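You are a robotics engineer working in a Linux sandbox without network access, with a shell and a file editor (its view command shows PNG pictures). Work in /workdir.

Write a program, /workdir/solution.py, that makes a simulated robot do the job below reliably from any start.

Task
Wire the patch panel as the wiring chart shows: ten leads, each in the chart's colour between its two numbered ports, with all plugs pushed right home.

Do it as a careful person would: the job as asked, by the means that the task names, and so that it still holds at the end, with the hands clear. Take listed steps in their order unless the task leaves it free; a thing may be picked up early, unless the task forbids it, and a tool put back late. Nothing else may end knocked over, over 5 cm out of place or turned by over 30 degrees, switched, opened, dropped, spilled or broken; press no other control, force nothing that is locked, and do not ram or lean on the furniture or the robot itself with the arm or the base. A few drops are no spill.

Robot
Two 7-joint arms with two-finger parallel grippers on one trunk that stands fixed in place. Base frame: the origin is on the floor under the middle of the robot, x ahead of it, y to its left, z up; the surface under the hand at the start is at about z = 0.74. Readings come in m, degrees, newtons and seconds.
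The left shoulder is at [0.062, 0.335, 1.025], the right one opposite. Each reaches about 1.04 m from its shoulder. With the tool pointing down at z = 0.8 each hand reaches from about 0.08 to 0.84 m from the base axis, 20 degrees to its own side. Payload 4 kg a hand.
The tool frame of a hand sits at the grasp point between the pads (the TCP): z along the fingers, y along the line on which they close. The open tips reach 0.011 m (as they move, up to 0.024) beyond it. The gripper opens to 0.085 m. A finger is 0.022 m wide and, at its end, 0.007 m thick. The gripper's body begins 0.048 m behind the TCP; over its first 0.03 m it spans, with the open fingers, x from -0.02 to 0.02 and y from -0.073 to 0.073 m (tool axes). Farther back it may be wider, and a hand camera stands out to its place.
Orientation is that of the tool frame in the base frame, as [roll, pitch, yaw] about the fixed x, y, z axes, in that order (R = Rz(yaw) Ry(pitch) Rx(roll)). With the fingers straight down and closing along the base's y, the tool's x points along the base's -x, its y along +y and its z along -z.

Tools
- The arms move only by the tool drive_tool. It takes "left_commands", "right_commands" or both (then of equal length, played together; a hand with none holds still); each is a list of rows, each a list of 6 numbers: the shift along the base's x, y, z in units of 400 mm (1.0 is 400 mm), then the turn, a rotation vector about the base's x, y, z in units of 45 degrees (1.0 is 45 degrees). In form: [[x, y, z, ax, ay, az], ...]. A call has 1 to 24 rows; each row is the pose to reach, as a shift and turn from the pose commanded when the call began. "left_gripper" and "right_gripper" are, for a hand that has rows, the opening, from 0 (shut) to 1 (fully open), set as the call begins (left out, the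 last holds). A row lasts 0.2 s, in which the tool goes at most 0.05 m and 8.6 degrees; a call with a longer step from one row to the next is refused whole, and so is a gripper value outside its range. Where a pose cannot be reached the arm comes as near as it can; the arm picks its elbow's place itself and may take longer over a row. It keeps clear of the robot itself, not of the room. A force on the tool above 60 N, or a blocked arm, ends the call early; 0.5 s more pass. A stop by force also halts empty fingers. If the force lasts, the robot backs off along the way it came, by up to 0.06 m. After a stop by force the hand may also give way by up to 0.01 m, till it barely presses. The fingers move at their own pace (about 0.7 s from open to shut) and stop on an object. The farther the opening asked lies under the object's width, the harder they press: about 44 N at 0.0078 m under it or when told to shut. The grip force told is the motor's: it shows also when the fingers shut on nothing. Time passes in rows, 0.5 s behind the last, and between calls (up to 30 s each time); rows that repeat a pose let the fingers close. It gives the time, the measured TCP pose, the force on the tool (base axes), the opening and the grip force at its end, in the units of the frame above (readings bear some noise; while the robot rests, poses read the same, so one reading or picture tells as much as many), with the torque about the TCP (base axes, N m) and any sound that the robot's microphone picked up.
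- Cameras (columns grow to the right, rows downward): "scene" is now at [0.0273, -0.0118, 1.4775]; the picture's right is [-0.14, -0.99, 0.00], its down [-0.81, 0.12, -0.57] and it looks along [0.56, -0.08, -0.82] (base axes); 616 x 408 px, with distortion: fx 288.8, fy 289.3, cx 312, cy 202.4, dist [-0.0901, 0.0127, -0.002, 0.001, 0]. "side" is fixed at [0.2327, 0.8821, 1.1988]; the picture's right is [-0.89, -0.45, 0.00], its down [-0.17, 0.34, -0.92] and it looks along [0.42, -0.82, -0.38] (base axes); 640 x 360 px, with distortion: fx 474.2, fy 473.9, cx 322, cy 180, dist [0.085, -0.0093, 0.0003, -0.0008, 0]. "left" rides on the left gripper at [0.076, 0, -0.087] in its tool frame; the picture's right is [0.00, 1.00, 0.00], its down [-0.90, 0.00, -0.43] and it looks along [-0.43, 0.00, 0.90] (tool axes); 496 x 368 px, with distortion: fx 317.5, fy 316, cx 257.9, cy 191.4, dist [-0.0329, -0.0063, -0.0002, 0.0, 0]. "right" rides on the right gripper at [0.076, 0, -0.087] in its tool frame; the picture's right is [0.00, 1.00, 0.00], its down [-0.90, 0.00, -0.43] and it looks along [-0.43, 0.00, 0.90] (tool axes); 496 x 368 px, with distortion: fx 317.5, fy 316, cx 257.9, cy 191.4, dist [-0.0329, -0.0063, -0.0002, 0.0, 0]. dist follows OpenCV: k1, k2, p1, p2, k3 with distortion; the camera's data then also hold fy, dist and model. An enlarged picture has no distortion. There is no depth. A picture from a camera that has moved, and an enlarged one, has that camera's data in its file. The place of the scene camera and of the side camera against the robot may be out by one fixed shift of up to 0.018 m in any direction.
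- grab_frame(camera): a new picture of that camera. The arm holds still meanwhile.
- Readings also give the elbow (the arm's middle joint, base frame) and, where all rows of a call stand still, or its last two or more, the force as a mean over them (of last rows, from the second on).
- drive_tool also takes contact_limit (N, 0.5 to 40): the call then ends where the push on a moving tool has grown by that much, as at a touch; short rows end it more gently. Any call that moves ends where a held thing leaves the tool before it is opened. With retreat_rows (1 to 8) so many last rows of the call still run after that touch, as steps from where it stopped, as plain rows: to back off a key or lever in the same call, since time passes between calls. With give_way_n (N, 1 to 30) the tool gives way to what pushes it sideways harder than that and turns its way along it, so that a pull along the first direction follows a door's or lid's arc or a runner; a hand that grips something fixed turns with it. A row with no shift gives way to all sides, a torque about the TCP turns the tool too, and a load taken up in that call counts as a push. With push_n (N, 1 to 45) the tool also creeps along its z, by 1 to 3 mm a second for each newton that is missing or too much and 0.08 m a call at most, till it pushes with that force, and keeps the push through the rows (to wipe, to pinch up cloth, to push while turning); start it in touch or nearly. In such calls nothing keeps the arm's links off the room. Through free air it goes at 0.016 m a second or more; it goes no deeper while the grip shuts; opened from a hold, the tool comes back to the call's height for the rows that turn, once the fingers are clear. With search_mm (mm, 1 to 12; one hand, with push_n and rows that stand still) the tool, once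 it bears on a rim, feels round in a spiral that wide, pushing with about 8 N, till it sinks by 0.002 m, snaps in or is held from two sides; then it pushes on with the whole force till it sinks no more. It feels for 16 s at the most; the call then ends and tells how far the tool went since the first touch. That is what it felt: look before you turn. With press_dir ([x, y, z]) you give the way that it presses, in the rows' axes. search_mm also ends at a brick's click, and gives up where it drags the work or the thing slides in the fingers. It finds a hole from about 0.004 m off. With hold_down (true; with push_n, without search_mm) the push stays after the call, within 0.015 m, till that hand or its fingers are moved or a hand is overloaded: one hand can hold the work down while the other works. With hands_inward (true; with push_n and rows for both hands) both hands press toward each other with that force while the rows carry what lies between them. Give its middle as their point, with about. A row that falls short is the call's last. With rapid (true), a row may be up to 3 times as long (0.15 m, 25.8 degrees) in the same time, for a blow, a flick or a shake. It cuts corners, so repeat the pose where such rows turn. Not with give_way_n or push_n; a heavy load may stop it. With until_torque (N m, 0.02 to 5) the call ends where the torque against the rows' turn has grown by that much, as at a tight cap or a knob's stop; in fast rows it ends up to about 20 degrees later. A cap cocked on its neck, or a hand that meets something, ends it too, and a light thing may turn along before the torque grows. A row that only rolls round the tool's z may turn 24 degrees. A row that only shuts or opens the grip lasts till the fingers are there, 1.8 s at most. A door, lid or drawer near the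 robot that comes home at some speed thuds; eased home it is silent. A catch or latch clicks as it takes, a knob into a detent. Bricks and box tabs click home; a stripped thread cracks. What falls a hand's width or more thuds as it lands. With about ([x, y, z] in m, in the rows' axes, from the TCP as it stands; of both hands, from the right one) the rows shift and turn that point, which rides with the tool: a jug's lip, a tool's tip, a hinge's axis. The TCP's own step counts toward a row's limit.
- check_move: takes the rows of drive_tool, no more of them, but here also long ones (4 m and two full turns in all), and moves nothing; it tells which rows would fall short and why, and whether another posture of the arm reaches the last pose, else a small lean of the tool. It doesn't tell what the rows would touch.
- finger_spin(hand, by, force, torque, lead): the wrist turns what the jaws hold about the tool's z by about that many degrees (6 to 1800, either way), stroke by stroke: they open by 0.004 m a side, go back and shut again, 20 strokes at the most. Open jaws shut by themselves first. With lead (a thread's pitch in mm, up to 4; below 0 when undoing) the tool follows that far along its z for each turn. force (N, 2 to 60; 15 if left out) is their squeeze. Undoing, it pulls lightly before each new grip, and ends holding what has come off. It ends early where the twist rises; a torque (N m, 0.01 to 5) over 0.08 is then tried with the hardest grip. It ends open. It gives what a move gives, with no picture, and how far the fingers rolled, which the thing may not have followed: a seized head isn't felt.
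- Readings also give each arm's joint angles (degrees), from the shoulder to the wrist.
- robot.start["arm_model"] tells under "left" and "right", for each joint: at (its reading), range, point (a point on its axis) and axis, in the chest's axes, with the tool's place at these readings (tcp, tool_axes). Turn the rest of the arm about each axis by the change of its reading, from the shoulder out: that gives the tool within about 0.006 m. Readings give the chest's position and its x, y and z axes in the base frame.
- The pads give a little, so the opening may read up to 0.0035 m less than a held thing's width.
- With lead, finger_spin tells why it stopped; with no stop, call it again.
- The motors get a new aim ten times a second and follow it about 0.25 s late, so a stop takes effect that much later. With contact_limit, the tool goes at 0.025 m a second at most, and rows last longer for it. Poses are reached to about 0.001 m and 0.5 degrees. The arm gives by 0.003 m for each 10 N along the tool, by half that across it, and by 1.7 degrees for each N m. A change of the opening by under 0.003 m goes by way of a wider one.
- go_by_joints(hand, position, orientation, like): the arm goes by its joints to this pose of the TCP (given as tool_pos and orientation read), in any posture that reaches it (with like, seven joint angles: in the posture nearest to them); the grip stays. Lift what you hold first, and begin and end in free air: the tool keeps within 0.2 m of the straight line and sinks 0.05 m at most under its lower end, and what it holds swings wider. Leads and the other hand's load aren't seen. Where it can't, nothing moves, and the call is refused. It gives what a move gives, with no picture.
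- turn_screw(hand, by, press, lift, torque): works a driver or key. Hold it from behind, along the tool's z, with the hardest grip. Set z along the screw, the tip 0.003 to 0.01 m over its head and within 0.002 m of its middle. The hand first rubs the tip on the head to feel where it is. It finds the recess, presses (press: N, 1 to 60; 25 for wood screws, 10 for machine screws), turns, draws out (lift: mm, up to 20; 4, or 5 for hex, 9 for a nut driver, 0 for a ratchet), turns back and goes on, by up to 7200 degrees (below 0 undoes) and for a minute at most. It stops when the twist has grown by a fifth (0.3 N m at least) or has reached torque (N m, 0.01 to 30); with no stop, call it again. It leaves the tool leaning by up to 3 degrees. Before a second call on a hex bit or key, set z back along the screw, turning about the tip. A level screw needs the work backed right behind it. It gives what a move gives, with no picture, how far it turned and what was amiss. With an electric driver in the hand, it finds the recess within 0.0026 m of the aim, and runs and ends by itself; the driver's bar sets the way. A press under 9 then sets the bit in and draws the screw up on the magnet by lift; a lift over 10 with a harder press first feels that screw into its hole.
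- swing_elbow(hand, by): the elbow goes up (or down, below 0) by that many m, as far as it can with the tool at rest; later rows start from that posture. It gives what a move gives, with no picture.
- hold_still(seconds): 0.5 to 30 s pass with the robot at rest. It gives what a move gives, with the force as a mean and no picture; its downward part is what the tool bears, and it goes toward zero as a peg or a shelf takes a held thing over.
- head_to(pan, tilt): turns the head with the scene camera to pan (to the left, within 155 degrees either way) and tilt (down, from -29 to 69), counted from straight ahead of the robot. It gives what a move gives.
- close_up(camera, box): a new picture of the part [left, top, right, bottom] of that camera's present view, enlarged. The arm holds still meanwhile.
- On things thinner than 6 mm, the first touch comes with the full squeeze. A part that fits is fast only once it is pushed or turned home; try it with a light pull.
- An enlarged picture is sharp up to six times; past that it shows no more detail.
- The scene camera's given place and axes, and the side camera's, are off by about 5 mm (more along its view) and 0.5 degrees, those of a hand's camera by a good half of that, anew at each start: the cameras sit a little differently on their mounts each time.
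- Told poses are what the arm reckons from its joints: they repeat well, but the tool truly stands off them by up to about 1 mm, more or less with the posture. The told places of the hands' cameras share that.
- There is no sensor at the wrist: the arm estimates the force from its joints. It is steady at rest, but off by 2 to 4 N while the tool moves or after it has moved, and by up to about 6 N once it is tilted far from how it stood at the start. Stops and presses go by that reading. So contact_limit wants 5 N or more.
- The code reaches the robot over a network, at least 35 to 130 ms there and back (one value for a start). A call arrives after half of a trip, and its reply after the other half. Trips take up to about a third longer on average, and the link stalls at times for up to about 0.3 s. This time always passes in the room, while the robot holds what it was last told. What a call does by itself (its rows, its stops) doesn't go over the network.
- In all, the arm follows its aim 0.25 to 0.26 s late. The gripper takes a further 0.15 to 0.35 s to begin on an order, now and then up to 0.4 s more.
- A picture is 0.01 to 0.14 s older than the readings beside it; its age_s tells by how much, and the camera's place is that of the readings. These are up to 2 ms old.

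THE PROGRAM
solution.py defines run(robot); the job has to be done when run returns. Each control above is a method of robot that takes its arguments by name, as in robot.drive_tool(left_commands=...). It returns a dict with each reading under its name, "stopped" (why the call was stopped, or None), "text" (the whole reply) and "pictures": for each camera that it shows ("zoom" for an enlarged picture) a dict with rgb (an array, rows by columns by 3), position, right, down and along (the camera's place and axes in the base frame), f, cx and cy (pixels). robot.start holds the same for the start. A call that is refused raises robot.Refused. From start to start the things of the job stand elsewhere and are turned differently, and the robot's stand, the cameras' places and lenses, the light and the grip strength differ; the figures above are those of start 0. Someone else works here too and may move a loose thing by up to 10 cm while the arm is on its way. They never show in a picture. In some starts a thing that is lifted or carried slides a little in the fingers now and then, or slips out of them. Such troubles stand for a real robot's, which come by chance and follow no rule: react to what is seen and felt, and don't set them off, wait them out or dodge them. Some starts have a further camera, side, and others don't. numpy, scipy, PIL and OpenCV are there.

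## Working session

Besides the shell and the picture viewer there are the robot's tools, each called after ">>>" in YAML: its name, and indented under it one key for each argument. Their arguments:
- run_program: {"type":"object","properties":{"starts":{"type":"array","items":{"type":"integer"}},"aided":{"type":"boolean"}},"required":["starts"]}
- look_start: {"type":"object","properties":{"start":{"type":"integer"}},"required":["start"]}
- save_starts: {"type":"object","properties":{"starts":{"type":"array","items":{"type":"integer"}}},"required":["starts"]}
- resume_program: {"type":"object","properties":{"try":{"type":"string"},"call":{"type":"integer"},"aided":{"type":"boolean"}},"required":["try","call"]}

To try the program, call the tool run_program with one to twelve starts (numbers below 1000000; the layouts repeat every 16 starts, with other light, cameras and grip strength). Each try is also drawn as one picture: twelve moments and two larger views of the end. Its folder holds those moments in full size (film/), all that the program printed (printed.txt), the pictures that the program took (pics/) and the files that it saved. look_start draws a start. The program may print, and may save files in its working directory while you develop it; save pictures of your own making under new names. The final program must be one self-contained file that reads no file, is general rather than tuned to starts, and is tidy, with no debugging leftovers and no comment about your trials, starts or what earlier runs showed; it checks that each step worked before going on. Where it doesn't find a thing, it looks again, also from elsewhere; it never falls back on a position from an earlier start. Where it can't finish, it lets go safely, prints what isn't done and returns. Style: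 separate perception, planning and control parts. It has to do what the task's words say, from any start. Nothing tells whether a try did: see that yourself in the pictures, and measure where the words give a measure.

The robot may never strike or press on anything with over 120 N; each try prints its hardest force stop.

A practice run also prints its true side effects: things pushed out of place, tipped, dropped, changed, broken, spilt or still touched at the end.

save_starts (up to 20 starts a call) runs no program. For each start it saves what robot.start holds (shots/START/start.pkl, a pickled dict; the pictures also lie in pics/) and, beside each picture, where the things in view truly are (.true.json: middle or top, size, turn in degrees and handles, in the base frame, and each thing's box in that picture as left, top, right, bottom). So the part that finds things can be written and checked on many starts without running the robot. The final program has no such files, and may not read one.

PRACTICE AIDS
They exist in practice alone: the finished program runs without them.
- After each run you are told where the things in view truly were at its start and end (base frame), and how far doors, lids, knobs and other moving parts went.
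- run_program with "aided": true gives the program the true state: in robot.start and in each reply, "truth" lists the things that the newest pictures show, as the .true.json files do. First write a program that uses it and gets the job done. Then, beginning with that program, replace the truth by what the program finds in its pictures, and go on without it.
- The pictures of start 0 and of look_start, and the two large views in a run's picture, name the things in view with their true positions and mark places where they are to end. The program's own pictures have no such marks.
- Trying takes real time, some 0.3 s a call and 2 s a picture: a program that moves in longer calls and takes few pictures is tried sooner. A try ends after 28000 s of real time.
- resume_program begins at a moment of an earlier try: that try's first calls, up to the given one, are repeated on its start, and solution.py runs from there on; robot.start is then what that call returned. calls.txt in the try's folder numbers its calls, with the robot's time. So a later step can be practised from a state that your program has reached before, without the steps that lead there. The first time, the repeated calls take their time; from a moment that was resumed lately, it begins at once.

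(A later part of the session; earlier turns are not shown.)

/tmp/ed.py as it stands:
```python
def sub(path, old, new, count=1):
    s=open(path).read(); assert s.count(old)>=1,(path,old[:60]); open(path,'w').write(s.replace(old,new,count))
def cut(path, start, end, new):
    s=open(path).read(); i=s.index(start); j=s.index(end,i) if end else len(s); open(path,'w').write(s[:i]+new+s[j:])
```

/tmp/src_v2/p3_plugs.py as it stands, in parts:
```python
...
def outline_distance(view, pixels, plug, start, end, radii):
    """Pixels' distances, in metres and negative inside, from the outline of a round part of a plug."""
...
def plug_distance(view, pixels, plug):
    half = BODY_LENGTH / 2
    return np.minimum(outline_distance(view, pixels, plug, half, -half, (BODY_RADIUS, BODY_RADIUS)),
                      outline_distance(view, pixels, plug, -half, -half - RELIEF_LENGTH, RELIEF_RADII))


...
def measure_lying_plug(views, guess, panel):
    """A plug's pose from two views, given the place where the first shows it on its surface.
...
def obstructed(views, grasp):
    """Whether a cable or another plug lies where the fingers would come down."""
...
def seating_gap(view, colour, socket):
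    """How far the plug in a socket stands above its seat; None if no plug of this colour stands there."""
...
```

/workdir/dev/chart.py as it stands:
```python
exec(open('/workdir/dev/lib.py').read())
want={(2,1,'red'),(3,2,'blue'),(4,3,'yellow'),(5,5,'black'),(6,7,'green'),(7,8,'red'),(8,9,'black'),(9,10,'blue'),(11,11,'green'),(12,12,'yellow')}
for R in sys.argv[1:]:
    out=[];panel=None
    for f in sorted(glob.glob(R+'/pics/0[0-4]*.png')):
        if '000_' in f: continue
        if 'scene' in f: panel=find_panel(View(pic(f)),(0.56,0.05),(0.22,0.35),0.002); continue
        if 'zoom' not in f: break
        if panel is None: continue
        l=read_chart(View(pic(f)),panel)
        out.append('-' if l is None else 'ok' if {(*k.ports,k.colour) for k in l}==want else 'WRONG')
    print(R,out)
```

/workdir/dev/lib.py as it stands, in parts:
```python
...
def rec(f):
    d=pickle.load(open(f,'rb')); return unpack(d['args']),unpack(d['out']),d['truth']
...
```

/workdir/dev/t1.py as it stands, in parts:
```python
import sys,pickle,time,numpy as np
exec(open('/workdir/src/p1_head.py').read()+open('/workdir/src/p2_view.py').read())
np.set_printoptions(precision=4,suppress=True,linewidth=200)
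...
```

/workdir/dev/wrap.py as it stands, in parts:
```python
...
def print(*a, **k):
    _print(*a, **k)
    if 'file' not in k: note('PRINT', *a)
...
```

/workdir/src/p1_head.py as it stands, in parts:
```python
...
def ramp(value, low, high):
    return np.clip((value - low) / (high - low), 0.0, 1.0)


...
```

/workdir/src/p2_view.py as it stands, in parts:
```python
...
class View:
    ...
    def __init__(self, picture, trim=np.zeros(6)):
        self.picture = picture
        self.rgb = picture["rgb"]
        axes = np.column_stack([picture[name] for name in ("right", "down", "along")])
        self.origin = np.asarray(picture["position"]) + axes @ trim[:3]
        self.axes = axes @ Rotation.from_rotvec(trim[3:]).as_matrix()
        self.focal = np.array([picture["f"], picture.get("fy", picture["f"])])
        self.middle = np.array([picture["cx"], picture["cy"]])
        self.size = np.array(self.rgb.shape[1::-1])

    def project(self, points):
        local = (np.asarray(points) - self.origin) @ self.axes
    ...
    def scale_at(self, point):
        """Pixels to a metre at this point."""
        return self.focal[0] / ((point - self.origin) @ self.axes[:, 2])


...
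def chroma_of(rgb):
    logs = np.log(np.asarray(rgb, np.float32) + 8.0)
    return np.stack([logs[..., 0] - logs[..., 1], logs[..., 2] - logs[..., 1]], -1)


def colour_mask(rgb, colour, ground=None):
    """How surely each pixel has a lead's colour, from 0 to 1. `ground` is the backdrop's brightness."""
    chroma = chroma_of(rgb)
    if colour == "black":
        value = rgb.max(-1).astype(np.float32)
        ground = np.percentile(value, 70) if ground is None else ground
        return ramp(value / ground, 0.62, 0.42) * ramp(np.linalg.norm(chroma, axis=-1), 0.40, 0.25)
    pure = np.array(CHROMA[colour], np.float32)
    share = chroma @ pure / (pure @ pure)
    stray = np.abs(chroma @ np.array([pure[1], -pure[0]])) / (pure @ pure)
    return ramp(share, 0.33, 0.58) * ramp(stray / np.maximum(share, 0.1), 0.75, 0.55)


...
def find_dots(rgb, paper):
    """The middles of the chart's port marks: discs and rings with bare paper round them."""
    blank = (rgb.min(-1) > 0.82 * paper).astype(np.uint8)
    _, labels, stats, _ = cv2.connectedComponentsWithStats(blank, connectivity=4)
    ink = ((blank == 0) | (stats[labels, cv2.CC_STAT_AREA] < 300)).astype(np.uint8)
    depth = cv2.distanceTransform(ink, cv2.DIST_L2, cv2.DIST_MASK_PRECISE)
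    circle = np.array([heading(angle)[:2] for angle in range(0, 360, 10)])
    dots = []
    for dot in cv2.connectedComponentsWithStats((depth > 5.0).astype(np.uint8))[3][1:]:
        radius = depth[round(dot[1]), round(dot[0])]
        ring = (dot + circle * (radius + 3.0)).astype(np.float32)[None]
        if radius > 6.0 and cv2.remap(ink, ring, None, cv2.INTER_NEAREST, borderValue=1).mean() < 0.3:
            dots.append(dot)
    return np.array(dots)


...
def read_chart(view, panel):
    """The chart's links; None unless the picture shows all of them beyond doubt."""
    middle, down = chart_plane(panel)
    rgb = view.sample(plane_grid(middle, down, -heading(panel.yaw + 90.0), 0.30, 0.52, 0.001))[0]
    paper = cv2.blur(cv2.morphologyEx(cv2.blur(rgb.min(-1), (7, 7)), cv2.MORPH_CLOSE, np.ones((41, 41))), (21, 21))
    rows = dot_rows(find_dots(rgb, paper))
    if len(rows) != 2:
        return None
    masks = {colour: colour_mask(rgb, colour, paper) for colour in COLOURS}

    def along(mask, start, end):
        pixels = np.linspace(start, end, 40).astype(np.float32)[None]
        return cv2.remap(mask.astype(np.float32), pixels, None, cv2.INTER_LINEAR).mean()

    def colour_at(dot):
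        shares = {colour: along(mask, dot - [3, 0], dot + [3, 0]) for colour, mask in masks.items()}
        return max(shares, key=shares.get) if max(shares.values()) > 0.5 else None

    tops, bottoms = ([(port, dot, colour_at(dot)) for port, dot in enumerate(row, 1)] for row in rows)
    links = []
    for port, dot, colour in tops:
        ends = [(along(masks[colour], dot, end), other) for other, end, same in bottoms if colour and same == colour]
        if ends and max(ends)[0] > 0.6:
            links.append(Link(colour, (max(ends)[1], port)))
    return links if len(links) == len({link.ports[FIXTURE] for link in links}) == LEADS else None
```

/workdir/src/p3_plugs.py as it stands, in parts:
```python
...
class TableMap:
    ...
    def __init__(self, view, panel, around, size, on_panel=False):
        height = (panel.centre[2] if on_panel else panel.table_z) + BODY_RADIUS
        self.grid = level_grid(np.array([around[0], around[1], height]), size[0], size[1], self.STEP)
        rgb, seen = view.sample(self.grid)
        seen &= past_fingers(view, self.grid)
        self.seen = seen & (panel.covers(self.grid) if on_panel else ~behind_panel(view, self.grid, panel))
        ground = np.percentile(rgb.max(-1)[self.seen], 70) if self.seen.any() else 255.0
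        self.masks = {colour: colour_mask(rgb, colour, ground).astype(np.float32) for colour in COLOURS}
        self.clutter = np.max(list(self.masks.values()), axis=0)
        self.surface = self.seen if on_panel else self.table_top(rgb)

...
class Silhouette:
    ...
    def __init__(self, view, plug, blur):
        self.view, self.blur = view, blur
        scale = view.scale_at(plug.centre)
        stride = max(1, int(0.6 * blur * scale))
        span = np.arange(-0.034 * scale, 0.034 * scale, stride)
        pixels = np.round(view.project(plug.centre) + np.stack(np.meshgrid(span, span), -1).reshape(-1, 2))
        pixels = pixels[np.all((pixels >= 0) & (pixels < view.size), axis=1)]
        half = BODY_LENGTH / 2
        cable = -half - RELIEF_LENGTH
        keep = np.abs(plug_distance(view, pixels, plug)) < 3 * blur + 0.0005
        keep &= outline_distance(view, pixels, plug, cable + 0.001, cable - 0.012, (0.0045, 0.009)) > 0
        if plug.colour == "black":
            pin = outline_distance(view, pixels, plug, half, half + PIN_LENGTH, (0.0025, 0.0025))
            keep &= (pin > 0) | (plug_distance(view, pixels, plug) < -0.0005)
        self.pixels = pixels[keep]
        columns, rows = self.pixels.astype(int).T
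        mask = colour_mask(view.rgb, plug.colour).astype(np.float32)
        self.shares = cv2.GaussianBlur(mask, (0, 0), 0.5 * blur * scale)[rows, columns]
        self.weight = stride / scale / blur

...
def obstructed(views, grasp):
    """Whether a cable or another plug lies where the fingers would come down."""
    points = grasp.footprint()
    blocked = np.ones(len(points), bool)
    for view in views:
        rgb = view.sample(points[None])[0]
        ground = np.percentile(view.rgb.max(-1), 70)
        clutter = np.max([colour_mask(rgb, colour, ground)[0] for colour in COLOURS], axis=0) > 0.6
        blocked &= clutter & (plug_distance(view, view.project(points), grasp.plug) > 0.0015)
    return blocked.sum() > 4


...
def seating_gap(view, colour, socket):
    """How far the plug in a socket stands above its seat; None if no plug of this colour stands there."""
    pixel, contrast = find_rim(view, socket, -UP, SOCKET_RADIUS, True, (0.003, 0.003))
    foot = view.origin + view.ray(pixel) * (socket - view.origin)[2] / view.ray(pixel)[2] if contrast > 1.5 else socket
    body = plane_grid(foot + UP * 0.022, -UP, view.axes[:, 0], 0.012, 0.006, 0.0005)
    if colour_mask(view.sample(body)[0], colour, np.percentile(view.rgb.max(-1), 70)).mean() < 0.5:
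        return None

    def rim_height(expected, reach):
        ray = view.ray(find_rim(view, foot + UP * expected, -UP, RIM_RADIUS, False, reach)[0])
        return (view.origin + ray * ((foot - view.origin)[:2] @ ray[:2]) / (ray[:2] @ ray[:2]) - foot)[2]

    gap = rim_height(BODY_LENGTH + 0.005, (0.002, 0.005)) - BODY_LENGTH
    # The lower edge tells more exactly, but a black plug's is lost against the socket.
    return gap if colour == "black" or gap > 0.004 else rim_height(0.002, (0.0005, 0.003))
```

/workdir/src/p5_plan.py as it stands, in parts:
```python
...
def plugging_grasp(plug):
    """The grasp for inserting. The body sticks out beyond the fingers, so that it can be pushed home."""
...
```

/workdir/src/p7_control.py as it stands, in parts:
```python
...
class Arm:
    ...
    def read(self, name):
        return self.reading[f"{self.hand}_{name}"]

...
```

View /workdir/viz/m.png

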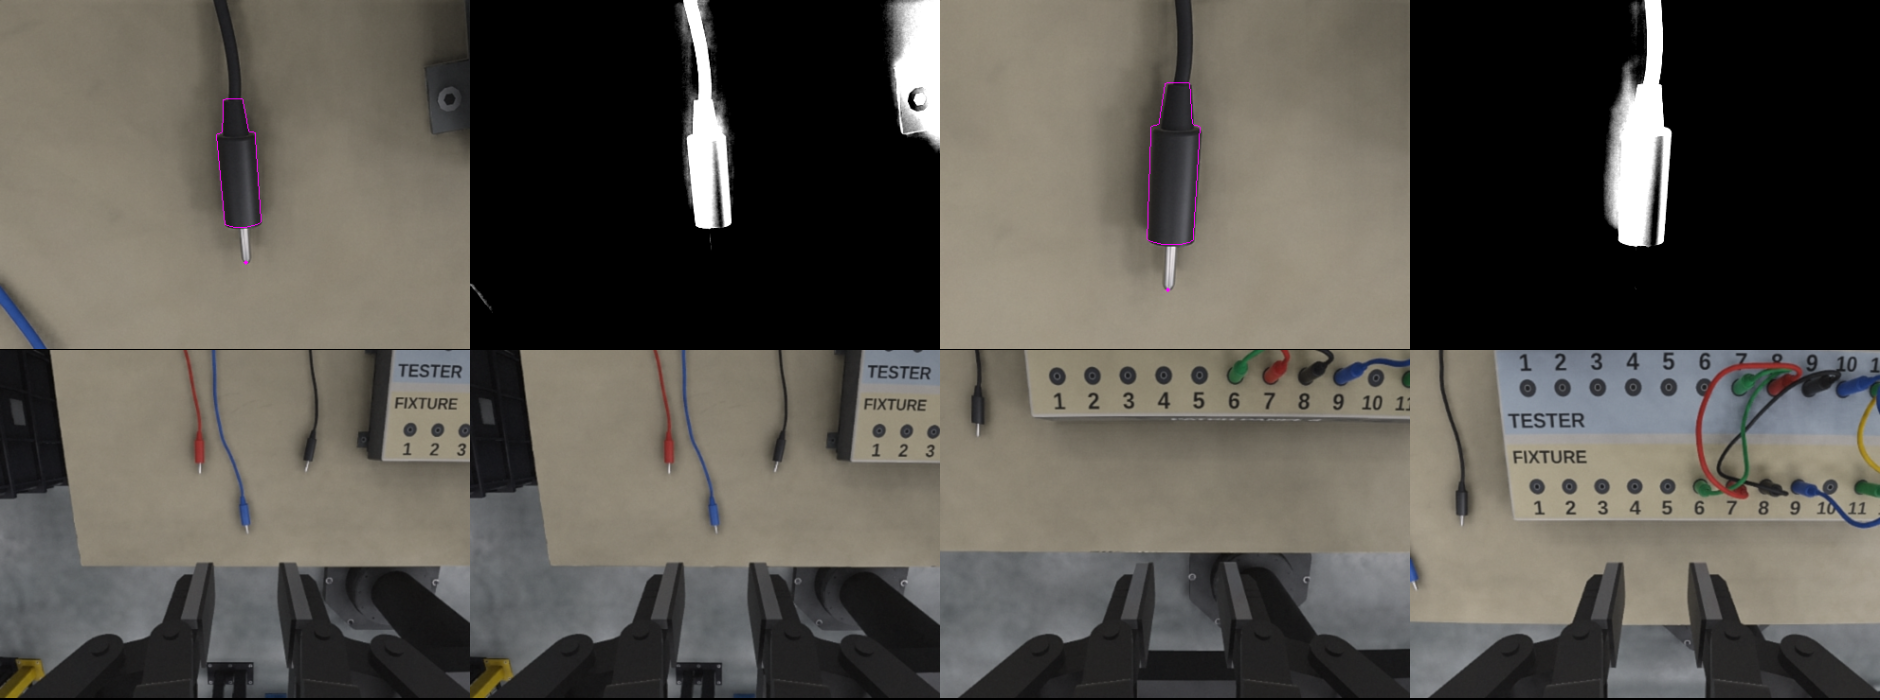

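```bash
cd /workdir; cat > /tmp/b.py <<'E'
exec(open('/workdir/dev/lib.py').read())
import re
H=[np.zeros((100,100)),np.zeros((100,100))]; tabs=[]
for R in sorted(glob.glob('runs/01[36]_*')):
    for l in open(R+'/log.txt'):
        m=re.match(r'\[(\d+) .*measure_lying_plug black',l)
        if not m: continue
        a,o,_=rec(f'{R}/{int(m.group(1)):04d}_measure_lying_plug.pkl')
        for v in a[0]:
            px=np.stack(np.meshgrid(np.arange(v.size[0]),np.arange(v.size[1])),-1).reshape(-1,2).astype(float)
            px=px[np.linalg.norm(px-v.project(o.centre),axis=1)<0.02*v.scale_at(o.centre)]
            d=plug_distance(v,px,o); val=v.rgb.max(-1).astype(float); lo,hi=np.percentile(val,[55,85])
            back=np.median(v.rgb[(val>=lo)&(val<=hi)],axis=0); c,r=px.astype(int).T
            rel=val[r,c]/back.max(); dist=np.linalg.norm(chroma_of(v.rgb)[r,c]-chroma_of(back),axis=-1)
            pin=outline_distance(v,px,o,0.014,0.03,(.003,.003))>0
            for h,sel in zip(H,(d<-0.0005,(d>0.0007)&(d<0.004)&pin)): h+=np.histogram2d(rel[sel],dist[sel],100,[[0,1],[0,0.5]])[0]
        tabs.append((R[-3:],back,chroma_of(back).round(2)))
for t in dict((t[0],t) for t in tabs).values(): print(*t)
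im=np.dstack([np.log1p(H[0])/np.log1p(H[0].max()),np.zeros((100,100)),np.log1p(H[1])/np.log1p(H[1].max())])**2*255
im=cv2.resize(im,(700,700),interpolation=0)
for k in range(0,700,70): im[k]=80; 
for k in range(0,700,140): im[:,k]=80
cv2.imwrite('viz/m.png',im)
E
python3 /tmp/b.py
```

```text
t17 [122. 116.  99.] [ 0.05 -0.15]
t18 [119. 115.  96.] [ 0.03 -0.17]
t19 [162. 155. 137.] [ 0.04 -0.12]
t20 [117. 110.  90.] [ 0.06 -0.19]
t22 [148. 142. 122.] [ 0.04 -0.14]
t28 [151. 144. 122.] [ 0.05 -0.16]
t30 [158. 153. 134.] [ 0.03 -0.13]
t42 [150. 141. 117.] [ 0.06 -0.18]
100 [140. 136. 109.] [ 0.03 -0.21]
101 [145. 130. 106.] [ 0.1  -0.19]
104 [180. 174. 148.] [ 0.03 -0.15]
106 [157. 147. 122.] [ 0.06 -0.18]
107 [140. 134. 110.] [ 0.04 -0.19]
108 [152. 153. 139.] [-0.01 -0.09]
109 [144. 133. 110.] [ 0.08 -0.18]
110 [186. 178. 152.] [ 0.04 -0.15]
111 [141. 134. 118.] [ 0.05 -0.12]
t96 [125. 120. 106.] [ 0.04 -0.12][ WARN:0@5.719] global loadsave.cpp:1063 imwrite_ Unsupported depth image for selected encoder is fallbacked to CV_8U.
```

View /workdir/viz/m.png

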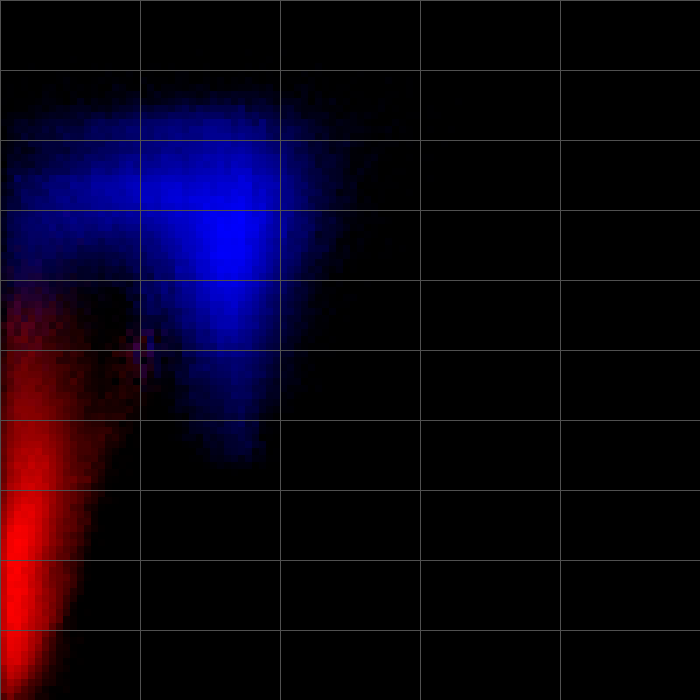

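```bash
cd /workdir; cat > /tmp/e.py <<'E'
exec(open('/workdir/dev/ed.py').read())
C='/workdir/src/p7_control.py'; P='/workdir/src/p5_plan.py'; V='/workdir/src/p2_view.py'; G='/workdir/src/p3_plugs.py'
cut(V,'def colour_mask(','    pure = ','''def backdrop(rgb):
    """The colour of the well-lit surface that fills most of these pixels."""
    value = rgb.max(-1)
    low, high = np.percentile(value, [55, 85])
    return np.median(rgb[(value >= low) & (value <= high)], axis=0)


def colour_mask(rgb, colour, ground):
    """How surely each pixel has a lead's colour, from 0 to 1, against a backdrop of the colour `ground`.

    A shadow is nearly as dark as a black lead, but it keeps the backdrop's tint."""
    chroma = chroma_of(rgb)
    if colour == "black":
        limit = 0.42 + 0.3 * ramp(np.linalg.norm(chroma - chroma_of(ground), axis=-1), 0.05, 0.14)
        dark = ramp(rgb.max(-1) / (ground.max(-1) + 1.0), limit + 0.08, limit - 0.08)
        return dark * ramp(np.linalg.norm(chroma, axis=-1), 0.40, 0.25)
''')
sub(V,"blank = (rgb.min(-1) > 0.82 * paper)","blank = (rgb.min(-1) > 0.82 * paper.min(-1))")
sub(V,"cv2.blur(rgb.min(-1), (7, 7))","cv2.blur(rgb, (7, 7))")
sub(V,'''        self.size = np.array(self.rgb.shape[1::-1])
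''','''        self.size = np.array(self.rgb.shape[1::-1])
        self.ground = backdrop(self.rgb[::4, ::4])
''')
sub(G,"        ground = np.percentile(rgb.max(-1)[self.seen], 70) if self.seen.any() else 255.0\n","        ground = backdrop(rgb[self.seen]) if self.seen.sum() > 100 else view.ground\n")
sub(G,"colour_mask(view.rgb, plug.colour)","colour_mask(view.rgb, plug.colour, view.ground)")
sub(G,"        ground = np.percentile(view.rgb.max(-1), 70)\n","")
sub(G,"colour_mask(rgb, colour, ground)[0]","colour_mask(rgb, colour, view.ground)[0]")
sub(G,"colour, np.percentile(view.rgb.max(-1), 70))","colour, view.ground)")
E
python3 /tmp/e.py; grep -n "colour_mask" src/*.py | cut -c1-170
cat > /tmp/b.py <<'E'
exec(open('/workdir/dev/lib.py').read())
import re
out=[]
for R in sorted(glob.glob('runs/01[36]_*')):
    for l in open(R+'/log.txt'):
        m=re.match(r'\[(\d+) .*measure_lying_plug black',l)
        if m:
            a,o,tr=rec(f'{R}/{int(m.group(1)):04d}_measure_lying_plug.pkl')
            if o.score>0.8 and int(m.group(1))%3: continue
            n=measure_lying_plug(*a)
            c=[np.array(t['centre']) for t in tr or [] if t['name']=='black plug' and np.linalg.norm(np.array(t['centre'])-n.centre)<0.015]
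            e=lambda p:((c[0]-p.centre-p.axis*0.002)*1000).round(1) if c else ''
            print(R[-3:],m.group(1),f'{o.score:.2f}->{n.score:.2f}',((n.centre-o.centre)*1000).round(1),f'{n.pitch-o.pitch:.0f}',e(o),e(n),obstructed(a[0],plugging_grasp(n)))
        m=re.match(r'\[(\d+) .*seating_gap black (\S+)',l)
        if m:
            a,o,tr=rec(f'{R}/{int(m.group(1)):04d}_seating_gap.pkl'); n=seating_gap(*a); out.append((n is None)!=(o is None))
print(len(out),sum(out))
E
python3 /tmp/b.py;  python3 dev/chart.py runs/016* runs/013* | cut -c10- | tr '\n' ' '
```

```text
src/p2_view.py:71:def colour_mask(rgb, colour, ground):
src/p2_view.py:199:    masks = {colour: colour_mask(rgb, colour, paper) for colour in COLOURS}
src/p3_plugs.py:40:        self.masks = {colour: colour_mask(rgb, colour, ground).astype(np.float32) for colour in COLOURS}
src/p3_plugs.py:122:        mask = colour_mask(view.rgb, plug.colour, view.ground).astype(np.float32)
src/p3_plugs.py:193:        clutter = np.max([colour_mask(rgb, colour, view.ground)[0] for colour in COLOURS], axis=0) > 0.6
src/p3_plugs.py:244:    if colour_mask(view.sample(body)[0], colour, view.ground).mean() < 0.5:
t17 151 0.61->0.78 [-0.3 -0.1 -0. ] 1   False
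t17 429 0.59->0.76 [-0.3 -0.1 -0. ] 0 [ 0.8 -0.6  1.3] [ 1.  -0.5  1.3] False
t18 144 0.73->0.65 [-0.1  0.1 -0.3] 0   False
t18 177 0.85->0.81 [-0.   0.  -0.1] 1   False
t18 413 0.77->0.86 [-0.1 -0.   0.1] 1 [-1.  0.  1.] [-0.8  0.1  0.9] False
t20 176 0.61->0.74 [-0.3 -0.1 -0.1] 1   False
t20 440 0.63->0.79 [-0.3 -0.1 -0.1] 1 [-0.6  0.8  0.6] [-0.3  0.9  0.7] False
t22 140 0.78->0.85 [-0.2 -0.   0. ] 1   False
t28 273 0.77->0.83 [-0.2 -0.1  0.1] 1   False
t28 306 0.87->0.84 [-0.   0.  -0.1] 1   False
t30 145 0.77->0.85 [-0.2 -0.1  0.2] 1   False
t30 403 0.65->0.78 [-0.2  0.   0.1] 1 [-0.3  1.2 -0.1] [-0.1  1.2 -0.2] False
t30 420 0.77->0.84 [-0.2 -0.   0.1] 2 [0.2 0.7 0.2] [0.4 0.7 0.2] False
t30 453 0.87->0.86 [-0. -0. -0.] 0 [ 0.1 -0.1 -0.2] [ 0.1 -0.1 -0.2] False
t42 391 0.67->0.80 [-0.1  0.1  0. ] 2 [0.5 1.2 0.5] [0.7 1.1 0.5] False
100 149 0.66->0.80 [-0.2 -0.1  0. ] 1   False
100 180 0.86->0.81 [-0.   0.  -0.1] 1   False
100 385 0.78->0.85 [-0.1 -0.1  0.1] 1   False
101 141 0.78->0.82 [-0.3 -0.1 -0. ] 3   False
104 165 0.88->0.84 [-0.   0.  -0.1] 0   False
104 369 0.77->0.85 [-0.2 -0.1  0. ] 1   False
106 134 0.76->0.82 [-0.3 -0.1 -0.1] 3   False
106 165 0.86->0.82 [-0.  -0.  -0.1] 1   False
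106 369 0.78->0.84 [-0.2 -0.1  0.1] 1   False
107 135 0.74->0.83 [-0.2 -0.1  0.1] 2   False
107 372 0.76->0.84 [-0.1 -0.1  0.2] 1   False
107 403 0.79->0.86 [-0. -0. -0.] 0   False
108 142 0.76->0.86 [-0.2 -0.1  0.3] 0   False
108 375 0.76->0.84 [-0.2 -0.   0. ] 2   False
108 392 0.78->0.86 [-0.1 -0.   0.1] 1   False
108 423 0.88->0.86 [-0.   0.  -0.1] 0   False
109 133 0.79->0.85 [-0.2 -0.1 -0. ] 3   False
110 135 0.77->0.85 [-0.2 -0.1  0.2] 1   False
110 396 0.68->0.78 [-0.2 -0.   0.1] 1   False
110 413 0.80->0.83 [-0.2 -0.   0. ] 1   False
110 444 0.86->0.81 [-0.   0.  -0.1] 1   False
111 140 0.66->0.80 [-0.3 -0.1  0. ] 2   False
111 171 0.85->0.83 [-0. -0. -0.] 0   False
111 402 0.52->0.78 [-0.4 -0.  -0. ] 1   False
111 408 0.52->0.78 [-0.4 -0.  -0. ] 1   False
t96 368 0.69->0.80 [-0.1  0.   0.2] 1   False
t96 399 0.86->0.85 [-0.  0.  0.] 1   False
165 0
start100 ['ok'] start101 ['ok'] start103 ['ok', 'ok', 'ok', 'ok', 'ok', '-', 'ok', '-', 'ok', 'ok'] start104 ['ok'] start105 ['ok', 'ok', 'ok', 'ok', 'ok', 'ok', 'ok', 'ok', 'ok', 'ok'] start106 ['ok'] start107 ['ok', 'ok'] start108 ['ok'] start109 ['ok'] start110 ['ok'] start111 ['ok'] start96 ['ok'] start17 ['ok'] start18 ['ok'] start19 ['ok'] start20 ['ok'] start22 ['ok'] start28 ['ok'] start30 ['ok'] start42 ['ok'] 
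```

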